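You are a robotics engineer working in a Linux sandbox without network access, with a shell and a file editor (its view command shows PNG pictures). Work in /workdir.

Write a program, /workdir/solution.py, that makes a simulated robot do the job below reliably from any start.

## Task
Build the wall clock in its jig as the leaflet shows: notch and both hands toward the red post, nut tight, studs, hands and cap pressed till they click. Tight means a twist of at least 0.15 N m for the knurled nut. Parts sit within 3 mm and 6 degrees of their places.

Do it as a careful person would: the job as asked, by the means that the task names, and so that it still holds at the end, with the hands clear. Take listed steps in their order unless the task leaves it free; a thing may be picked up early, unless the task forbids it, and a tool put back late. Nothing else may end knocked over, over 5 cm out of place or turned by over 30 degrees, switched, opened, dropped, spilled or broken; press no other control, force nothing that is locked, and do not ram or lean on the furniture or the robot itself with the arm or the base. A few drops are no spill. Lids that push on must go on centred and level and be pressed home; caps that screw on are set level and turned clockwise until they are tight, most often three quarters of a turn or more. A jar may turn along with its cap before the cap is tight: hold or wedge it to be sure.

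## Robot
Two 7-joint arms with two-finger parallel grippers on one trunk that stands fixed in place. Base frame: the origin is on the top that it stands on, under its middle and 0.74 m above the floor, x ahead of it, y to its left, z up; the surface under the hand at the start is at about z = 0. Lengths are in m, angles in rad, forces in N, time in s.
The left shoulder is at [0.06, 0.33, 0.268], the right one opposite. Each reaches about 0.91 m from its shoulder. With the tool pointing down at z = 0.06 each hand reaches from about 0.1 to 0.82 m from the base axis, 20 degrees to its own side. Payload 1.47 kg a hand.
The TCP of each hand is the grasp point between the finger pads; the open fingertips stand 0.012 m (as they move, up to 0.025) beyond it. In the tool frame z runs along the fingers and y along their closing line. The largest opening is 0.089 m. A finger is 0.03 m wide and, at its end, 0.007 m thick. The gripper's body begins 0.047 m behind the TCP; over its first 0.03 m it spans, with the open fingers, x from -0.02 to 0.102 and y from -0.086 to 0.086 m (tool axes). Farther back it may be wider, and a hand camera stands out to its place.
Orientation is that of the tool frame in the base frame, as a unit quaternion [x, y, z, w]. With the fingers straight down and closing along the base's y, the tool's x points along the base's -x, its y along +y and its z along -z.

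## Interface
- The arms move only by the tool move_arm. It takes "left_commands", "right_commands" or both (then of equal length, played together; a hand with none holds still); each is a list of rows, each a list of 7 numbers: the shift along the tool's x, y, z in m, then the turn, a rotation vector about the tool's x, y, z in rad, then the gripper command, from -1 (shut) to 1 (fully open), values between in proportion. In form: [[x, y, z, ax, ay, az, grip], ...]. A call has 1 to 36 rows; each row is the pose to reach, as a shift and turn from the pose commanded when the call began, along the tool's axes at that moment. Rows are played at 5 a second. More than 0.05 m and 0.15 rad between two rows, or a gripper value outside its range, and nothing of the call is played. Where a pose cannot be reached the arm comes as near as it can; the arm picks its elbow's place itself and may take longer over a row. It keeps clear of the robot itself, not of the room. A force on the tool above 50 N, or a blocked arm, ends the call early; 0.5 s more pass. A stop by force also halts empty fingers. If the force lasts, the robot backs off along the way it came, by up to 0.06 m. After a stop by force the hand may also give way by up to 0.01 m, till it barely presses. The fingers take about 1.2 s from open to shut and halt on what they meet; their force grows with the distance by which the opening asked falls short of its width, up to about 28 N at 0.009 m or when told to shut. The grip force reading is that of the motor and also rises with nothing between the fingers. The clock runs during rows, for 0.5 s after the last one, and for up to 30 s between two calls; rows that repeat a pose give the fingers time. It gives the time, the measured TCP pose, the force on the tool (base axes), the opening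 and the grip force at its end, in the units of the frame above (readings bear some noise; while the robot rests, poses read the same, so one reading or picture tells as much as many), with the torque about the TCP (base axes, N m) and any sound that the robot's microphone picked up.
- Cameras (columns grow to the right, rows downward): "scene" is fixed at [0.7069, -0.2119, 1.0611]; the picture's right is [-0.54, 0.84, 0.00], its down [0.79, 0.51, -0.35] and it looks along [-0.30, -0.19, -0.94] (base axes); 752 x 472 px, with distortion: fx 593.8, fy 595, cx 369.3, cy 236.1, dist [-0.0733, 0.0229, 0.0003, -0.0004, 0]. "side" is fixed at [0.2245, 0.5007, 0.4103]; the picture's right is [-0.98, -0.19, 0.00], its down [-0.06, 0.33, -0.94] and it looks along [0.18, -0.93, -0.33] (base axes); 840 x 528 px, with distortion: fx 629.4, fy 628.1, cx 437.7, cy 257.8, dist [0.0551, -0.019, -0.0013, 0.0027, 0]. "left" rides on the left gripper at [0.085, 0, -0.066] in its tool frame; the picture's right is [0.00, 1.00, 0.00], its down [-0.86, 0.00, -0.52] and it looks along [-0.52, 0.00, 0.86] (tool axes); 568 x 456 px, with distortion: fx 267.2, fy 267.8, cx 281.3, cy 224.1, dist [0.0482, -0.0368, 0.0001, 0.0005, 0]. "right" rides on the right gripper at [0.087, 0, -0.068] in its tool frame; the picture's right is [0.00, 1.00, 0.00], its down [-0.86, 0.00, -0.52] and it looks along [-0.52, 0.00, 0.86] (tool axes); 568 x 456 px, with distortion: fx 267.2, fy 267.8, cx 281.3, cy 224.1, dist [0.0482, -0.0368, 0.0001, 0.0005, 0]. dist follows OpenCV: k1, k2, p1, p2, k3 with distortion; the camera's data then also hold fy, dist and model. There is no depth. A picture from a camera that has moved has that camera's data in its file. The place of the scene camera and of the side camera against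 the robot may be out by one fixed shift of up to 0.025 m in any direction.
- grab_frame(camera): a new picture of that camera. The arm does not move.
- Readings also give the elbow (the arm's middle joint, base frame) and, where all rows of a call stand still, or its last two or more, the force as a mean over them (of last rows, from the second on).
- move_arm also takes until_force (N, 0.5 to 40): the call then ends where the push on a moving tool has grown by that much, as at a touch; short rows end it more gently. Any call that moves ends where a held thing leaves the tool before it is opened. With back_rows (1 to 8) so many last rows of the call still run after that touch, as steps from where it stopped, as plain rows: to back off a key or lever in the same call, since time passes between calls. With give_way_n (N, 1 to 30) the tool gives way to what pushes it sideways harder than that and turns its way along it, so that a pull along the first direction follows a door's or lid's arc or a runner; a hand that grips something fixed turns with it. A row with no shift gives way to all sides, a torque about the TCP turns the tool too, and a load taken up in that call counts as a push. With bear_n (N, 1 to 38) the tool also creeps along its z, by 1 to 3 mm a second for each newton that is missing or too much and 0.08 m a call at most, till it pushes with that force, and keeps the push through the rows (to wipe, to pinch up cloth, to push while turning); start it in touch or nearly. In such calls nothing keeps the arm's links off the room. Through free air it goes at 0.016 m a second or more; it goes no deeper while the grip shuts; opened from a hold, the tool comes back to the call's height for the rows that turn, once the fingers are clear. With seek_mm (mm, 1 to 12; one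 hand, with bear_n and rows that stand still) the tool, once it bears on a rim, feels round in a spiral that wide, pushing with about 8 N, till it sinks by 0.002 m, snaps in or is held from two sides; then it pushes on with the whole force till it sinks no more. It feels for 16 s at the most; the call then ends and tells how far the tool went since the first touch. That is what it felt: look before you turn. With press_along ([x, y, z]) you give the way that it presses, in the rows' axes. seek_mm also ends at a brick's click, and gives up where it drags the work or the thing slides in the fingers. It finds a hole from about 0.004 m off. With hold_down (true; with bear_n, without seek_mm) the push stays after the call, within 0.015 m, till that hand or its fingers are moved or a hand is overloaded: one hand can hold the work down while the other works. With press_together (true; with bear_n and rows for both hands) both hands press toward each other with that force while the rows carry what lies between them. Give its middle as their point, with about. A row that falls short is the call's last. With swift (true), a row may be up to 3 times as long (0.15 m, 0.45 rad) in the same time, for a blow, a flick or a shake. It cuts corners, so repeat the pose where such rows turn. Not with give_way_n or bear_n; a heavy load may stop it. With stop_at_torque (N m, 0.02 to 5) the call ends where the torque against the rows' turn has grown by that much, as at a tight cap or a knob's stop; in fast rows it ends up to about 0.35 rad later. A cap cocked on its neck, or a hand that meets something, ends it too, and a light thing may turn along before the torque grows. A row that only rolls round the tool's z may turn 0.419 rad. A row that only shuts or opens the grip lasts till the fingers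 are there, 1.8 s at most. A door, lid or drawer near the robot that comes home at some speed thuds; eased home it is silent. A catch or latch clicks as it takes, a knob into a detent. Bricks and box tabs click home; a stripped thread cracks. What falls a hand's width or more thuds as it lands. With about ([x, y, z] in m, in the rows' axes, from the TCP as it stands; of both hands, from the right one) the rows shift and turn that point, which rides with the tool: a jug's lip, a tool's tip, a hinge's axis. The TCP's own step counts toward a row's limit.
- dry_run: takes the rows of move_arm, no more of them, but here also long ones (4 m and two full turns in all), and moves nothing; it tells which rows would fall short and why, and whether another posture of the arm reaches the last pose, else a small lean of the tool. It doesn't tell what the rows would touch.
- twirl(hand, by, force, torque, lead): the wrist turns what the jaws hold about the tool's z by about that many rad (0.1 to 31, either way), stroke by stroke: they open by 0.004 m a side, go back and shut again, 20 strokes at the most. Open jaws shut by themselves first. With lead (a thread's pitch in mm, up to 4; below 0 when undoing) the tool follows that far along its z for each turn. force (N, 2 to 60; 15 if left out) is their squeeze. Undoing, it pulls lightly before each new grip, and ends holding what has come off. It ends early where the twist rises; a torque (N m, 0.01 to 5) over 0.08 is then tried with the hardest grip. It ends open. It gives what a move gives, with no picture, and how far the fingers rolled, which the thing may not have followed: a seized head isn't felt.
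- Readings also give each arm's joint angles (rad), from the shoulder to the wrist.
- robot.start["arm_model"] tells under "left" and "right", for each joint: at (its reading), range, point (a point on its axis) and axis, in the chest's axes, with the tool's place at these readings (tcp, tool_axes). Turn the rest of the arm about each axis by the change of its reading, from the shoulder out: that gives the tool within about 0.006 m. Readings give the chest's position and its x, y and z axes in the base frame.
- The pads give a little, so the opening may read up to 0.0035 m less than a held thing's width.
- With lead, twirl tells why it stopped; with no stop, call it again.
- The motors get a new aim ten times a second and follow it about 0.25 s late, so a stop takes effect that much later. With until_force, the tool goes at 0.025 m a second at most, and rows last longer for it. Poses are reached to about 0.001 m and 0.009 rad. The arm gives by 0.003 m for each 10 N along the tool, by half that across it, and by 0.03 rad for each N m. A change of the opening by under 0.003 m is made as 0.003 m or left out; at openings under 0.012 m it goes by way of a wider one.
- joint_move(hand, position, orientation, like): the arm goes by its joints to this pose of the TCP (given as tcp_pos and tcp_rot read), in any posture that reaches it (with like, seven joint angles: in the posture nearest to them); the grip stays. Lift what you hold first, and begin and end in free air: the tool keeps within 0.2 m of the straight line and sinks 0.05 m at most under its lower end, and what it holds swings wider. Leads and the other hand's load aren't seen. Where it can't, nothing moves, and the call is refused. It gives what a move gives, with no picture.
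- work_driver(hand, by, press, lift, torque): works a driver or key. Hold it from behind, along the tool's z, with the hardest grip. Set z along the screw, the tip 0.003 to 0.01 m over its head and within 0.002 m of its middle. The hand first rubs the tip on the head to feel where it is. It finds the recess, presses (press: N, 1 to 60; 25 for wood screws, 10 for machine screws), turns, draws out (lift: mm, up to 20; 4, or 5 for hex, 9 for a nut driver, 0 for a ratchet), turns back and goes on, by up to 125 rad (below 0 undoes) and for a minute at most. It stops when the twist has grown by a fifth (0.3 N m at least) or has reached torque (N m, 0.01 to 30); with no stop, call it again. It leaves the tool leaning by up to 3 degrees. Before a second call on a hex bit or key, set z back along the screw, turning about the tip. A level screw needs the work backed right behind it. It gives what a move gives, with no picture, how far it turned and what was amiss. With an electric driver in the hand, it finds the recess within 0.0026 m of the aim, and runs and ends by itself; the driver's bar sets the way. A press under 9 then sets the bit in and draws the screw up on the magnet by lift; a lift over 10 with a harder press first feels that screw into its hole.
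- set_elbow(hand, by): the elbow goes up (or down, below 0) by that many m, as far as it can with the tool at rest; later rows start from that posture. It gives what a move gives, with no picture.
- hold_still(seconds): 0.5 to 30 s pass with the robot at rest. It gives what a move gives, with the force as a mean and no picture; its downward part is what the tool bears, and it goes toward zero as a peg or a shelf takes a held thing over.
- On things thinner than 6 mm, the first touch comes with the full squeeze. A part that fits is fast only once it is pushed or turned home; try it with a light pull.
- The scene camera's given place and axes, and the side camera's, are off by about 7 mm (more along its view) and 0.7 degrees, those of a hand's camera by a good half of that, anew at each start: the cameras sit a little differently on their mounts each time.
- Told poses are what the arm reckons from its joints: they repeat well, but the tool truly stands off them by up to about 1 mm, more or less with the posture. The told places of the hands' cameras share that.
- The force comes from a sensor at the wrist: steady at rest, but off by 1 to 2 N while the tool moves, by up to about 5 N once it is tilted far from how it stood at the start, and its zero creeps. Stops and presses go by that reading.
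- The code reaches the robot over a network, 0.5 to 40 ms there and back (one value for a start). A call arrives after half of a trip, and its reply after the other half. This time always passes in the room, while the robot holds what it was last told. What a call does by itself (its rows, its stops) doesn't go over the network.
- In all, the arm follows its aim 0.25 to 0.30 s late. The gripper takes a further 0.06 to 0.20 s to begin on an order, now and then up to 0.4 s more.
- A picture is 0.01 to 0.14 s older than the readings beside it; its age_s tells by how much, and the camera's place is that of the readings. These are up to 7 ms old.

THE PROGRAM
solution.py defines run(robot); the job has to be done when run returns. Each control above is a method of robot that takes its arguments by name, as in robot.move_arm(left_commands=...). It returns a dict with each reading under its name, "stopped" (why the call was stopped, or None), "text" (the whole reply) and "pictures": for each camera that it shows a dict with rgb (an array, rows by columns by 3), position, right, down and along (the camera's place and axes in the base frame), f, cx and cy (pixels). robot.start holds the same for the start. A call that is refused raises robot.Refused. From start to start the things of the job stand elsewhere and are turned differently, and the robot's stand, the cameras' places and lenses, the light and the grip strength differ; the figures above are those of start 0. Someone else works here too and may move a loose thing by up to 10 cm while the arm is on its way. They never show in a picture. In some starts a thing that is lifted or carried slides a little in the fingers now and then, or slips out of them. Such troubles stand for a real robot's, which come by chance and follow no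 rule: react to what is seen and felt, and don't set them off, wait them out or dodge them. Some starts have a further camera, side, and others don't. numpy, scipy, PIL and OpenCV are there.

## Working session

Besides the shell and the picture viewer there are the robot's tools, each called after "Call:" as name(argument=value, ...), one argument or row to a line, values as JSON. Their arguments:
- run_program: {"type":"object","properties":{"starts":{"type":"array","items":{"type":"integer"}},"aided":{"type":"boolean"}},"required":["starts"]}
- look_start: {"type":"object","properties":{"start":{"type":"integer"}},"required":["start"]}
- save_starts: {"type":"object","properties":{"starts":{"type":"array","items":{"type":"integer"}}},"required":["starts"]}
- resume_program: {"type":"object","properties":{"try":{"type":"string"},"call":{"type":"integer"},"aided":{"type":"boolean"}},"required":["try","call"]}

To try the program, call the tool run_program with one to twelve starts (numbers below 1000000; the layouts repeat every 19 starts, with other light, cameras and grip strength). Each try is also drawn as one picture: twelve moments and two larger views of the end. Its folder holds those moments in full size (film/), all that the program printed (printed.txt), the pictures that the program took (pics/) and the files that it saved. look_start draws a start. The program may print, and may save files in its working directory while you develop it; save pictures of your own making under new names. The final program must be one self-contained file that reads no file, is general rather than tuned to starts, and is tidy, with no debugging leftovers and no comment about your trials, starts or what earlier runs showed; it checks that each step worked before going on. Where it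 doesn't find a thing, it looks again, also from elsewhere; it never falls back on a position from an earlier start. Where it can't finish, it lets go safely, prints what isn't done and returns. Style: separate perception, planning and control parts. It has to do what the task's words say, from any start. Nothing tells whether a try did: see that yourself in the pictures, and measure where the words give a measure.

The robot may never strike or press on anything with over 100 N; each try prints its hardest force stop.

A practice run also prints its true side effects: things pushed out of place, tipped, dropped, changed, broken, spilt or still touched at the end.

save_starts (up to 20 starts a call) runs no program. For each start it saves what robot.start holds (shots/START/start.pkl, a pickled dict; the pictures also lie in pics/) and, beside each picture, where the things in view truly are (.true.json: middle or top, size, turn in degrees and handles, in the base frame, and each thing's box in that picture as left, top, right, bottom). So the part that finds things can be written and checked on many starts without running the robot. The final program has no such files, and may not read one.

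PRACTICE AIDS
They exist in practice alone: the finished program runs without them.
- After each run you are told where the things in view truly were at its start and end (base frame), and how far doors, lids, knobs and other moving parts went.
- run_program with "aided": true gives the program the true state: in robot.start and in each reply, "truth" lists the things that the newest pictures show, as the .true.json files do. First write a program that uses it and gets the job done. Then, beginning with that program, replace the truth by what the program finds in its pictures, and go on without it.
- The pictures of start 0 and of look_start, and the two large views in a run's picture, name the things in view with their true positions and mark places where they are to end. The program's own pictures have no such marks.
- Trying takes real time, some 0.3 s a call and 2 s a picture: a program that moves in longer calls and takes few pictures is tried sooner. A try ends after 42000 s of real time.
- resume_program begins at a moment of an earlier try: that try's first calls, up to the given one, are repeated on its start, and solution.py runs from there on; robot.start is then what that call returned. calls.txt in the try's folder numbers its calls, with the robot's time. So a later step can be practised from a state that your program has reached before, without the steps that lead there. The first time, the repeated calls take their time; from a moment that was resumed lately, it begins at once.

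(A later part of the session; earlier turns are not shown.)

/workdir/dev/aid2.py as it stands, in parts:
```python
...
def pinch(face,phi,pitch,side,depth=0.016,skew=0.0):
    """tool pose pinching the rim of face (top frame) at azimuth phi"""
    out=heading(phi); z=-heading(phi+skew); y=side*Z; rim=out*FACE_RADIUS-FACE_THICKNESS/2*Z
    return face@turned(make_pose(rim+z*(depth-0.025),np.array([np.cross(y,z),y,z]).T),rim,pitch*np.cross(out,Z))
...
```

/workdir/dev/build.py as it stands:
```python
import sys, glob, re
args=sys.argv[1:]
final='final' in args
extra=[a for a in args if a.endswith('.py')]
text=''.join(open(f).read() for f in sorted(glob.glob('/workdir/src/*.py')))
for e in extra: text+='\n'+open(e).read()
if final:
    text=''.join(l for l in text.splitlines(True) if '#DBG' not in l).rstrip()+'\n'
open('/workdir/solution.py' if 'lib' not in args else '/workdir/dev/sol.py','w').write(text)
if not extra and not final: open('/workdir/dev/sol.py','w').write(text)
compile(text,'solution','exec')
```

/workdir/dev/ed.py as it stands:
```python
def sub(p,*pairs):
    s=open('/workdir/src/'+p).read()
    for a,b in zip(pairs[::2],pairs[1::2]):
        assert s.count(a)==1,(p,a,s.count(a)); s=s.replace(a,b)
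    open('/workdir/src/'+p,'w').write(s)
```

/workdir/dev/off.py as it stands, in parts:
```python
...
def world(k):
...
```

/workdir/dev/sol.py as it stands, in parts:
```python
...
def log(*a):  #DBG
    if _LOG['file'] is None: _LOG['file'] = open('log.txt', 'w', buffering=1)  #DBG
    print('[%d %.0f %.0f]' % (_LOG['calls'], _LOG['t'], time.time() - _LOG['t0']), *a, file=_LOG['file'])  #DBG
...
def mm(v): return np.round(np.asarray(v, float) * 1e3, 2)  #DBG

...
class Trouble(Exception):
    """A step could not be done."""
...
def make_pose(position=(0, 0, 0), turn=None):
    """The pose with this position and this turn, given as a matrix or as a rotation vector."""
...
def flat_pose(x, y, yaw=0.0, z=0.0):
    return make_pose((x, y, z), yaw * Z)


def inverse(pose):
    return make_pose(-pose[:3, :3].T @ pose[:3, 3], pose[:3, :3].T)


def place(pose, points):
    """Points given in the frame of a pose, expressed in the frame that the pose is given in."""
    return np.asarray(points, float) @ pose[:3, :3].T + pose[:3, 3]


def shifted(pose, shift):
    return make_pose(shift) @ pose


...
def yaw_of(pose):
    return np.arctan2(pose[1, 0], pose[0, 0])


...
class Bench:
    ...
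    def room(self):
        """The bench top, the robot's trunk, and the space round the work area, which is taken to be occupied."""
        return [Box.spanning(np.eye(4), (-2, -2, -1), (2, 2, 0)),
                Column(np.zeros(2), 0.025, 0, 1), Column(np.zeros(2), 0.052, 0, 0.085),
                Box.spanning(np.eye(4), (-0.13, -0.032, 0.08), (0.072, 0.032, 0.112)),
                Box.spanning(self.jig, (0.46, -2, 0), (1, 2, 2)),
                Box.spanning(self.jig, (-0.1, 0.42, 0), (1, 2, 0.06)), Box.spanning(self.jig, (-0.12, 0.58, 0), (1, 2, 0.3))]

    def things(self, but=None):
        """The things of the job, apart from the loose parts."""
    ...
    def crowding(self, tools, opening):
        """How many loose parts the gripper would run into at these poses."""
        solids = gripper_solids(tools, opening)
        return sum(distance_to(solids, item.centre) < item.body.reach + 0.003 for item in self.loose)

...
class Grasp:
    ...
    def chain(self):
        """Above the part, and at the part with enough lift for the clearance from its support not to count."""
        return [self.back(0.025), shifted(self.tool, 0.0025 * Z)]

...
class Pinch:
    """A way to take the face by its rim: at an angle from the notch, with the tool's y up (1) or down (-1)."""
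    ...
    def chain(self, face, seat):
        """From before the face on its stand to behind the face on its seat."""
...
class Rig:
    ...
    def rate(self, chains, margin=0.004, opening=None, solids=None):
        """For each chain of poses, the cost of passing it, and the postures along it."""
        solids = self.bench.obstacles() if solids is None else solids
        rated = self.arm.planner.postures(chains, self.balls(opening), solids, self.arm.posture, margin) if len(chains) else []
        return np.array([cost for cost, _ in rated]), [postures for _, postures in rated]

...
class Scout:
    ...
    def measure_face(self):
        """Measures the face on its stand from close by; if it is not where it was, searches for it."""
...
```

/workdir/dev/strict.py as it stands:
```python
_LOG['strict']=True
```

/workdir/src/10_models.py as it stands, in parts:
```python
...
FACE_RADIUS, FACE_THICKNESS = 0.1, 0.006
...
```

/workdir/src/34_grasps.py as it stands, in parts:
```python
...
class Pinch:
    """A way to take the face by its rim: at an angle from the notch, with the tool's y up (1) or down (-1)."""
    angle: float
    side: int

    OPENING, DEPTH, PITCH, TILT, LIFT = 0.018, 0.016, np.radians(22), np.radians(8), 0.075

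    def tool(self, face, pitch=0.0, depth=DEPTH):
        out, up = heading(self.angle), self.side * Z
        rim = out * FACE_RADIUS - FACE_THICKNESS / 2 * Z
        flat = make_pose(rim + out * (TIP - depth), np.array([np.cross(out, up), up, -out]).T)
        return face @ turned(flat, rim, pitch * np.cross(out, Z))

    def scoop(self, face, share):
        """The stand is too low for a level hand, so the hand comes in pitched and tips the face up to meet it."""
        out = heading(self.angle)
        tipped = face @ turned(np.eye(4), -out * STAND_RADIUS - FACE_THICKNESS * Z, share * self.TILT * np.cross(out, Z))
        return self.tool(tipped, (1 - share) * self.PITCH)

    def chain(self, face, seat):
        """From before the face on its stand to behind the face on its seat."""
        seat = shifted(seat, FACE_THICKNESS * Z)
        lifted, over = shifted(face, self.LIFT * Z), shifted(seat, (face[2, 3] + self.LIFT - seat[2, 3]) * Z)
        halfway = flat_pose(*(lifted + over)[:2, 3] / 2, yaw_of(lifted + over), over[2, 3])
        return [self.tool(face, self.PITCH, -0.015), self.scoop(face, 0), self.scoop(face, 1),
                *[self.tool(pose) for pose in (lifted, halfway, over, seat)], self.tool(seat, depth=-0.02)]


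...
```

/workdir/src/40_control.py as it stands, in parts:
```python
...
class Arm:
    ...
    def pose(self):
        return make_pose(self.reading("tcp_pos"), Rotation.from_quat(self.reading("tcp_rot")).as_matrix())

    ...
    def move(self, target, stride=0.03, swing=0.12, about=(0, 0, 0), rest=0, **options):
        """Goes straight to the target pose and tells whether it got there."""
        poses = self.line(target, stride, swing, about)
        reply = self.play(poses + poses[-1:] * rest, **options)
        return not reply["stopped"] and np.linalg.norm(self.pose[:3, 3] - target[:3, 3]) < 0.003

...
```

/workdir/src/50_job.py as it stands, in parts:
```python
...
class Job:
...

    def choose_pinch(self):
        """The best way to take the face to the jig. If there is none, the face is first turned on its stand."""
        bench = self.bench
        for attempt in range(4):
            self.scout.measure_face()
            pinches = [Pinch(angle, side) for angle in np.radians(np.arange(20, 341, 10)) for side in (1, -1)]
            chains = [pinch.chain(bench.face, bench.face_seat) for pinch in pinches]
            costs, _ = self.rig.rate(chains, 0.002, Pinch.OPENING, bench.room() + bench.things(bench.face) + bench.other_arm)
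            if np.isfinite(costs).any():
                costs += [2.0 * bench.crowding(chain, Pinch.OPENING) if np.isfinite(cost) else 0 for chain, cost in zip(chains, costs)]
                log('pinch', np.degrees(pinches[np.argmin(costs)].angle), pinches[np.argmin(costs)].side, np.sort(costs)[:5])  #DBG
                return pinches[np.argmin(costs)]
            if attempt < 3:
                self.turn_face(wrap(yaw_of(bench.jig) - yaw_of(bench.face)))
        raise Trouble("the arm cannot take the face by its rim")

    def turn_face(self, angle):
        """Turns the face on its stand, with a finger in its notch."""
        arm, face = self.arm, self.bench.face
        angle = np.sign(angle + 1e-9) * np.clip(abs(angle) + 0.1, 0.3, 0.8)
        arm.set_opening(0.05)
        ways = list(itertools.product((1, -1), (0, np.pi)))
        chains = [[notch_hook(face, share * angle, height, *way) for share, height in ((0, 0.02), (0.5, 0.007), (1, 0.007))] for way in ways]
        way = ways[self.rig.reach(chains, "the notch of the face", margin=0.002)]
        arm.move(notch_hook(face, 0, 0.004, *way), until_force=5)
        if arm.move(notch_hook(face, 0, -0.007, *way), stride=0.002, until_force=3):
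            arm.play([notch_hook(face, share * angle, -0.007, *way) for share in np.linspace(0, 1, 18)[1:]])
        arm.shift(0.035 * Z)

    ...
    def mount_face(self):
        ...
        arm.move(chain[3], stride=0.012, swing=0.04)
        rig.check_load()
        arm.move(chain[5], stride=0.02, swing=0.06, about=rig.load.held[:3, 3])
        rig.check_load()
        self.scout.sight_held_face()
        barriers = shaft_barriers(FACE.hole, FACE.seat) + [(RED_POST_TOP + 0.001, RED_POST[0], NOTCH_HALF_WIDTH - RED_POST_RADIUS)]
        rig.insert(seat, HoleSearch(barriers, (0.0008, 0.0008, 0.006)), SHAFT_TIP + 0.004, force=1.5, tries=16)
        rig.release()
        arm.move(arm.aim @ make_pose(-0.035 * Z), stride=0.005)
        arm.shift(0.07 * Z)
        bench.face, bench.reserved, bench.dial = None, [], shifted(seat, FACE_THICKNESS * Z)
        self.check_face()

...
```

```bash
cd /workdir/dev && cat > t24.py <<'EOF'
from off import *
for k in map(int,sys.argv[1:]):
    rig=world(k); b=rig.bench; J=inverse(b.jig); print(k,'face',mm((J@b.face)[:3,3]),round(np.degrees(yaw_of(J@b.face))),'shoulder',mm(place(J,rig.arm.kinematics.shoulder)),'board',mm((J@b.board)[:3,3]))
    angs=np.arange(120,281,10); so=b.room()+b.things(b.face)+b.other_arm
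    for s in (1,-1):
        pinches=[Pinch(np.radians(a),s) for a in angs]; chains=[p.chain(b.face,b.face_seat) for p in pinches]
        print(' side',s,'  ',' '.join('%4d'%a for a in angs))
        for st in range(8):
            c,_=rig.rate([[c[st]] for c in chains],0.002,.018,so); c2,_=rig.rate([[c[st]] for c in chains],0.002,.018,so[:1])
            print('  stage',st,' '.join('%4.1f'%x if np.isfinite(x) else ('   c' if np.isfinite(y) else '   -') for x,y in zip(c,c2)))
        c,_=rig.rate(chains,0.002,.018,so); print('  all    ',' '.join('%4.1f'%x if np.isfinite(x) else '   -' for x in c))
EOF
python3 t24.py 12 5 18
```

```text
12 face [ 33.23 280.72  46.5 ] 34 shoulder [ 266.59 -354.29  267.9 ] board [   0.71 -259.51    0.  ]
 side 1     120  130  140  150  160  170  180  190  200  210  220  230  240  250  260  270  280
  stage 0    -    -    -    -    -    -  0.2  0.2  0.2    c    c    c    c    c    c  0.2    c
  stage 1    -    -    -    -    -    -  0.2  0.2  0.2    c    c    c    c    c    c    c    c
  stage 2    -    -    -    -    -    -  0.2  0.2  0.2    c    c    c    c    c    c    c    c
  stage 3    -    -    -    -    -    -  0.2  0.2  0.2  0.2  0.2    c  0.2    c  1.4    c    c
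  stage 4    -    -    -    -    -    -    -  0.2  0.2  0.2  0.2  0.2    c    c    c  0.5    c
  stage 5    -    -    -    -    -    -    -    -  0.2  0.2  0.2  0.2  0.2  0.2  0.2  0.2  0.5
  stage 6    -    -    -    -    -    -    -    -  0.2  0.2    c    c    c    c    c    c    c
  stage 7    -    -    -    -    -    -    -    -    -  0.2  0.2  0.2  0.2    c    c    c    c
  all        -    -    -    -    -    -    -    -    -    -    -    -    -    -    -    -    -
 side -1     120  130  140  150  160  170  180  190  200  210  220  230  240  250  260  270  280
  stage 0    -    -    -    -    -    -  0.3  0.3  0.3    c    c    c    c    c    c  0.3    c
  stage 1    -    -    -    -    -    -  0.3  0.3  0.3    c    c    c    c    c    c  0.3    c
  stage 2    -    -    -    -    -    -  0.3  0.3  0.3    c    c    c    c    c  1.6    c    c
  stage 3    -    -    -    -    -    -  0.3  0.3  0.3  0.3  0.3    c  0.3    c  1.4    c    c
  stage 4    -    -    -    -    -    -    -  0.3  0.3  0.3  0.3  0.3    c    c    c  0.6    c
  stage 5    -    -    -    -    -    -    -    -  0.3  0.3  0.3  0.3  0.3  0.3  0.3  0.3  0.6
  stage 6    -    -    -    -    -    -    -    -  0.3  0.3    c    c    c    c    c    c    c
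  stage 7    -    -    -    -    -    -    -    -    -  0.3  0.3  0.3  0.3    c    c    c    c
  all        -    -    -    -    -    -    -    -    -    -    -    -    -    -    -    -    -
5 face [-50.2  207.18  46.5 ] 36 shoulder [ 265.96 -404.14  268.  ] board [ -28.99 -232.64    0.  ]
 side 1     120  130  140  150  160  170  180  190  200  210  220  230  240  250  260  270  280
  stage 0    -    -    -    -    -    -    -  0.2  0.2  0.2  0.2    c    c    c    c    c  0.2
  stage 1    -    -    -    -    -    -    -  0.2  0.2  0.2  0.2    c    c    c    c    c    c
  stage 2    -    -    -    -    -    -    -  0.3  0.2  0.2  0.2    c    c    c    c    c    c
  stage 3    -    -    -    -    -    -    -  0.3  0.2  0.2  0.2    c    c    c  1.3    c  0.2
  stage 4    -    -    -    -    -    -    -  1.0  0.3  0.2  0.2  0.2    c  0.2    c    c  1.0
  stage 5    -    -    -    -    -    -    -    -  0.3  0.2  0.2  0.2  0.2  0.2  0.2  0.2  0.5
  stage 6    -    -    -    -    -    -    -    -  0.3  0.2    c    c    c    c    c    c    c
  stage 7    -    -    -    -    -    -    -    -    -  0.3  0.2  0.2    c    c    c    c    c
  all        -    -    -    -    -    -    -    -    -  0.2    -    -    -    -    -    -    -
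 side -1     120  130  140  150  160  170  180  190  200  210  220  230  240  250  260  270  280
  stage 0    -    -    -    -    -    -    -  0.3  0.3  0.3  0.3    c    c    c    c    c  0.3
  stage 1    -    -    -    -    -    -    -  0.3  0.3  0.3    c    c    c    c    c    c  0.3
  stage 2    -    -    -    -    -    -    -  0.3  0.3    c    c    c    c    c    c    c  0.3
  stage 3    -    -    -    -    -    -    -  0.4  0.3  0.3    c    c    c    c    c    c  0.2
  stage 4    -    -    -    -    -    -    -  1.1  0.3  0.3  0.3  0.3    c  0.3    c    c  1.1
  stage 5    -    -    -    -    -    -    -    -  0.4  0.3  0.3  0.3  0.3  0.3  0.3  0.3  0.6
  stage 6    -    -    -    -    -    -    -    -  0.4  0.3    c    c    c    c    c    c    c
  stage 7    -    -    -    -    -    -    -    -    -  0.4  0.3  0.3    c    c    c    c    c
  all        -    -    -    -    -    -    -    -    -    -    -    -    -    -    -    -    -
18 face [ 11.31 214.96  46.5 ] 5 shoulder [ 265.82 -404.43  267.9 ] board [   4.24 -277.19    0.  ]
 side 1     120  130  140  150  160  170  180  190  200  210  220  230  240  250  260  270  280
  stage 0    -    -    -    -    -    -    -    -    -  0.2  0.2  0.2    c    c    c    c    c
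  stage 1    -    -    -    -    -    -    -    -    -  0.2  0.2  0.2    c    c    c    c    c
  stage 2    -    -    -    -    -    -    -    -    -  0.3  0.2  0.2    c    c    c    c    c
  stage 3    -    -    -    -    -    -    -    -    -  0.3  0.2  0.2    c    c    c    c    c
  stage 4    -    -    -    -    -    -    -    -    -  0.2  0.2  0.2  0.2    c    c    c    c
  stage 5    -    -    -    -    -    -    -    -  0.3  0.2  0.2  0.2  0.2  0.2  0.2  0.2  0.5
  stage 6    -    -    -    -    -    -    -    -  0.3  0.2    c    c  0.2    c    c    c    c
  stage 7    -    -    -    -    -    -    -    -    -  0.3  0.2  0.2  0.2    c    c    c    c
  all        -    -    -    -    -    -    -    -    -  0.2    -    -    -    -    -    -    -
 side -1     120  130  140  150  160  170  180  190  200  210  220  230  240  250  260  270  280
  stage 0    -    -    -    -    -    -    -    -    -  0.3  0.3  0.3    c    c    c    c    c
  stage 1    -    -    -    -    -    -    -    -    -  0.3  0.3    c    c    c    c    c    c
  stage 2    -    -    -    -    -    -    -    -    -  0.4  0.3    c    c    c    c    c    c
  stage 3    -    -    -    -    -    -    -    -    -  0.4  0.3  0.3    c  0.3    c    c    c
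  stage 4    -    -    -    -    -    -    -    -    -  0.3  0.3  0.3  0.3    c    c    c    c
  stage 5    -    -    -    -    -    -    -    -  0.4  0.3  0.3  0.3  0.3  0.3  0.3  0.3  0.6
  stage 6    -    -    -    -    -    -    -    -  0.4  0.3    c    c  0.3    c    c    c    c
  stage 7    -    -    -    -    -    -    -    -    -  0.3  0.3  0.3  0.3    c    c    c    c
  all        -    -    -    -    -    -    -    -    -  0.3    -    -    -    -    -    -    -
```

```bash
cd /workdir/dev && python3 - <<'EOF'
from ed import sub
sub('34_grasps.py','''        seat = shifted(seat, FACE_THICKNESS * Z)
        lifted, over = shifted(face, self.LIFT * Z), shifted(seat, (face[2, 3] + self.LIFT - seat[2, 3]) * Z)
        halfway = flat_pose(*(lifted + over)[:2, 3] / 2, yaw_of(lifted + over), over[2, 3])
        return [self.tool(face, self.PITCH, -0.015), self.scoop(face, 0), self.scoop(face, 1),
                *[self.tool(pose) for pose in (lifted, halfway, over, seat)], self.tool(seat, depth=-0.02)]
''','''        lifted, over = (shifted(pose, (self.CARRY - pose[2, 3]) * Z) for pose in (face, seat))
        halfway = flat_pose(*(lifted + over)[:2, 3] / 2, yaw_of(lifted + over), self.CARRY)
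        return [self.tool(face, self.PITCH, -0.015), self.scoop(face, 0), self.scoop(face, 1),
                self.tool(lifted), self.tool(halfway), *self.ending(seat)]

    def ending(self, seat):
        """Over the seat, on it, and drawn back from it."""
        face = shifted(seat, FACE_THICKNESS * Z)
        return [self.tool(shifted(face, (self.CARRY - face[2, 3]) * Z)), self.tool(face), self.tool(face, depth=-0.008)]
''','PITCH, TILT, LIFT = 0.018, 0.016, np.radians(22), np.radians(8), 0.075','PITCH, TILT, CARRY = 0.018, 0.016, np.radians(22), np.radians(8), 0.122')
s=open('/workdir/src/50_job.py').read()
a=s.index('    def choose_pinch'); b=s.index('    def turn_face')
s=s[:a]+'''    def choose_pinch(self):
        """The best way to take the face to the jig. If there is none, the face is first turned on its stand."""
        rig, bench = self.rig, self.bench

        def rate(chains):
            return rig.rate(chains, 0.002, Pinch.OPENING, bench.room() + bench.things(bench.face) + bench.other_arm)[0]

        pinches = [Pinch(angle, side) for angle in np.radians(np.arange(20, 341, 5)) for side in (1, -1)]
        pinches = [pinches[index] for index in np.flatnonzero(np.isfinite(rate([pinch.ending(bench.face_seat) for pinch in pinches])))]
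        for _ in range(4):
            self.scout.measure_face()
            chains = [pinch.chain(bench.face, bench.face_seat) for pinch in pinches]
            costs = rate(chains)
            if np.isfinite(costs).any():
                costs += [2.0 * bench.crowding(chain, Pinch.OPENING) for chain in chains]
                log('pinch', np.degrees(pinches[np.argmin(costs)].angle), pinches[np.argmin(costs)].side, np.sort(costs)[:5])  #DBG
                return pinches[np.argmin(costs)]
            turns = np.radians([20, -20, 30, -30, 40, -40, 55, -55, 75, -75, 110, -110, 150, -150])
            counts = [np.isfinite(rate([pinch.chain(bench.face @ flat_pose(0, 0, turn), bench.face_seat) for pinch in pinches])).sum() for turn in turns]
            log('turn', counts)  #DBG
            if not max(counts):
                break
            self.turn_face(np.clip(turns[np.argmax(counts - np.abs(turns))], -1, 1))
        raise Trouble("the arm cannot take the face by its rim")

'''+s[b:]
s=s.replace("        angle = np.sign(angle + 1e-9) * np.clip(abs(angle) + 0.1, 0.3, 0.8)\n","")
s=s.replace("arm.move(arm.aim @ make_pose(-0.035 * Z), stride=0.005)","arm.move(arm.aim @ make_pose(-0.026 * Z), stride=0.005)")
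open('/workdir/src/50_job.py','w').write(s)
EOF
python3 build.py lib; cat > t24.py <<'EOF'
from off import *
for k in range(19):
    rig=world(k); b=rig.bench; t0=time.time()
    rate=lambda chains: rig.rate(chains,0.002,Pinch.OPENING,b.room()+b.things(b.face)+b.other_arm)[0]
    P=[Pinch(a,s) for a in np.radians(np.arange(20,341,5)) for s in (1,-1)]
    P=[P[i] for i in np.flatnonzero(np.isfinite(rate([p.ending(b.face_seat) for p in P])))]
    c=rate([p.chain(b.face,b.face_seat) for p in P]); n=np.isfinite(c).sum()
    print(k,len(P),[round(np.degrees(p.angle))*p.side for p,x in zip(P,c) if np.isfinite(x)],[int(np.isfinite(rate([p.chain(b.face@flat_pose(0,0,t),b.face_seat) for p in P])).sum()) for t in np.radians([20,-20,30,-30,40,-40,55,-55])] if n<4 else '','%.0fs'%(time.time()-t0),flush=True)
EOF
timeout 550 python3 t24.py; python3 build.py strict.py 2>&1; cd ..; python3 dev/build.py dev/strict.py
```

```text
0 10 [] [0, 0, 2, 0, 6, 0, 8, 0] 4s
1 12 [240, -240, 245, 250]  3s
2 17 [150, -150, 155, -155, 160, -160, 165, -165, 170, -170, 175, -175, 180]  4s
3 26 [165, -165, 170, -170, 175, -175, 180, -180, 185, -185, 190, -190, 195, -195, 200, -200, 205, -205, 210]  4s
4 26 [150, -150, 155, -155, 160, -160, 165, -165, 170, -170, 175, -175, 180, -180, 185, -185, 190, -190, 195, -195, 200, -200, 205, -205, -210]  4s
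5 4 [205, -205, 210] [0, 4, 0, 0, 0, 0, 0, 0] 3s
6 26 [] [10, 0, 14, 0, 18, 0, 21, 0] 9s
7 18 [185, -185, 190, -190]  4s
8 6 [200, -200, 205, 210, -210]  3s
9 26 [175, -175, 180, -180, 185, -185, 190, -190, 195, -195, 200, -200, 205, -205, 210]  4s
10 10 [195, -195, 200, -200, 205, -205, 210, -210]  2s
11 28 [150, -150, 155, -155, 160, -160, 165, -165, 170, -170, 175, -175, 180, -180, 185, -185, 190, -190, 195, -195, 200, -200, 205, -205]  4s
12 6 [200, -200, -205] [0, 6, 0, 2, 0, 0, 0, 0] 4s
13 19 [150, -150, 155, -155, 160, -160, 165, -165, 170, -170, 175, -175, 180]  4s
14 26 [175, -175, 180, -180, 185, -185, 190, -190, 195, -195, 200, -200, 205, -205]  4s
15 12 [] [2, 0, 1, 0, 4, 0, 8, 0] 5s
16 28 [160, -160, 165, -165, 170, -170, 175, -175, 180, -180, 185, -185, 190, -190, 195, -195, 200, -200, 205, -205, 210, -210]  4s
17 16 [185, -185, 190, -190, 195, -195, 200, -200, 205, -205, 210, -210]  3s
18 4 [210, -210] [2, 0, 0, 0, 0, 0, 0, 0] 4s
```

Call:
run_program(
  starts=[0,4],
  aided=true,
)

```text
start 0: the program ran to its end; ended at 1097 s after 719 calls; force stops 0; side effects: none; picture: runs/023_start0/film.png
truly, at the start (base frame, m): steel hanger middle [0.224, -0.141, 0.023], turned 45.0 degrees; rubber washer middle [0.354, -0.269, 0.024], turned 135.0 degrees; poured clock face middle [0.636, -0.592, 0.043], turned 104.0 degrees; brass washer middle [0.317, -0.233, 0.023], turned 135.0 degrees; knurled nut middle [0.146, -0.052, 0.005], turned 89.0 degrees; hour stud middle [0.417, -0.111, 0.006], turned -117.0 degrees; hour stud middle [0.334, -0.421, 0.006], turned 151.0 degrees; hour stud middle [0.52, -0.254, 0.006], turned 13.0 degrees; hour stud middle [0.257, -0.405, 0.006], turned -51.0 degrees; short hour hand middle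 [0.295, -0.291, 0.026], turned 45.0 degrees; long minute hand middle [0.21, -0.207, 0.026], turned 45.0 degrees; white cap middle [0.196, -0.318, 0.006], turned 131.0 degrees; leaflet middle [0.268, -0.665, 0.133], turned 144.0 degrees; clock movement middle [0.463, -0.428, 0.075], turned 135.0 degrees; parts board middle [0.279, -0.202, 0.011], turned 135.0 degrees
truly, at the end (base frame, m): steel hanger middle [0.447, -0.443, 0.062], turned 133.0 degrees; rubber washer middle [0.463, -0.429, 0.064], turned 84.0 degrees; poured clock face middle [0.464, -0.428, 0.068], turned 135.0 degrees; brass washer middle [0.463, -0.428, 0.072], turned 133.0 degrees; knurled nut middle [0.463, -0.428, 0.078], turned 0.0 degrees; hour stud middle [0.407, -0.372, 0.074], turned 76.0 degrees; hour stud middle [0.52, -0.372, 0.074], turned 76.0 degrees; hour stud middle [0.407, -0.485, 0.074], turned 82.0 degrees; hour stud middle [0.52, -0.485, 0.074], turned 81.0 degrees; short hour hand middle [0.452, -0.44, 0.089], turned 137.0 degrees; long minute hand middle [0.444, -0.447, 0.096], turned 135.0 degrees; white cap middle [0.196, -0.318, 0.006], turned 131.0 degrees; parts board middle [0.28, -0.202, 0.011], turned 135.0 degrees; clock movement middle [0.463, -0.428, 0.075], turned 135.0 degrees; leaflet middle [0.268, -0.665, 0.133], turned 144.0 degrees
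EXC

start 4: the program ran to its end; ended at 212 s after 146 calls; force stops 0; side effects: none; picture: runs/023_start4/film.png
truly, at the start (base frame, m): steel hanger middle [0.252, 0.154, 0.023], turned 135.0 degrees; rubber washer middle [0.382, 0.283, 0.024], turned -135.0 degrees; poured clock face middle [0.603, 0.543, 0.043], turned -120.0 degrees; brass washer middle [0.345, 0.246, 0.023], turned -135.0 degrees; knurled nut middle [0.569, 0.292, 0.011], turned 152.0 degrees; hour stud middle [0.209, 0.096, 0.006], turned 74.0 degrees; hour stud middle [0.56, 0.366, 0.016], turned -178.0 degrees; hour stud middle [0.075, 0.138, 0.006], turned -109.0 degrees; hour stud middle [0.203, 0.412, 0.006], turned -74.0 degrees; short hour hand middle [0.403, 0.224, 0.026], turned 135.0 degrees; long minute hand middle [0.318, 0.139, 0.026], turned 135.0 degrees; white cap middle [0.47, 0.197, 0.006], turned -157.0 degrees; clock movement middle [0.498, 0.393, 0.075], turned -135.0 degrees; parts board middle [0.315, 0.209, 0.011], turned -135.0 degrees
truly, at the end (base frame, m): steel hanger middle [0.513, 0.382, 0.071], turned -131.0 degrees; rubber washer middle [0.382, 0.283, 0.024], turned -135.0 degrees; poured clock face middle [0.603, 0.543, 0.043], turned -120.0 degrees; brass washer middle [0.345, 0.246, 0.023], turned -135.0 degrees; knurled nut middle [0.695, 0.367, 0.005], turned 135.0 degrees; hour stud middle [0.209, 0.096, 0.006], turned 74.0 degrees; hour stud middle [0.698, 0.425, 0.006], turned 125.0 degrees; hour stud middle [0.075, 0.138, 0.006], turned -109.0 degrees; hour stud middle [0.203, 0.412, 0.006], turned -74.0 degrees; short hour hand middle [0.403, 0.224, 0.026], turned 135.0 degrees; long minute hand middle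 [0.318, 0.139, 0.026], turned 135.0 degrees; white cap middle [0.47, 0.197, 0.006], turned -157.0 degrees; clock movement middle [0.498, 0.392, 0.075], turned -135.0 degrees; drying stand middle [0.603, 0.543, 0.02], turned -120.0 degrees; leaflet middle [0.694, 0.184, 0.133], turned -146.0 degrees; parts board middle [0.315, 0.209, 0.011], turned -135.0 degrees
EXC
```

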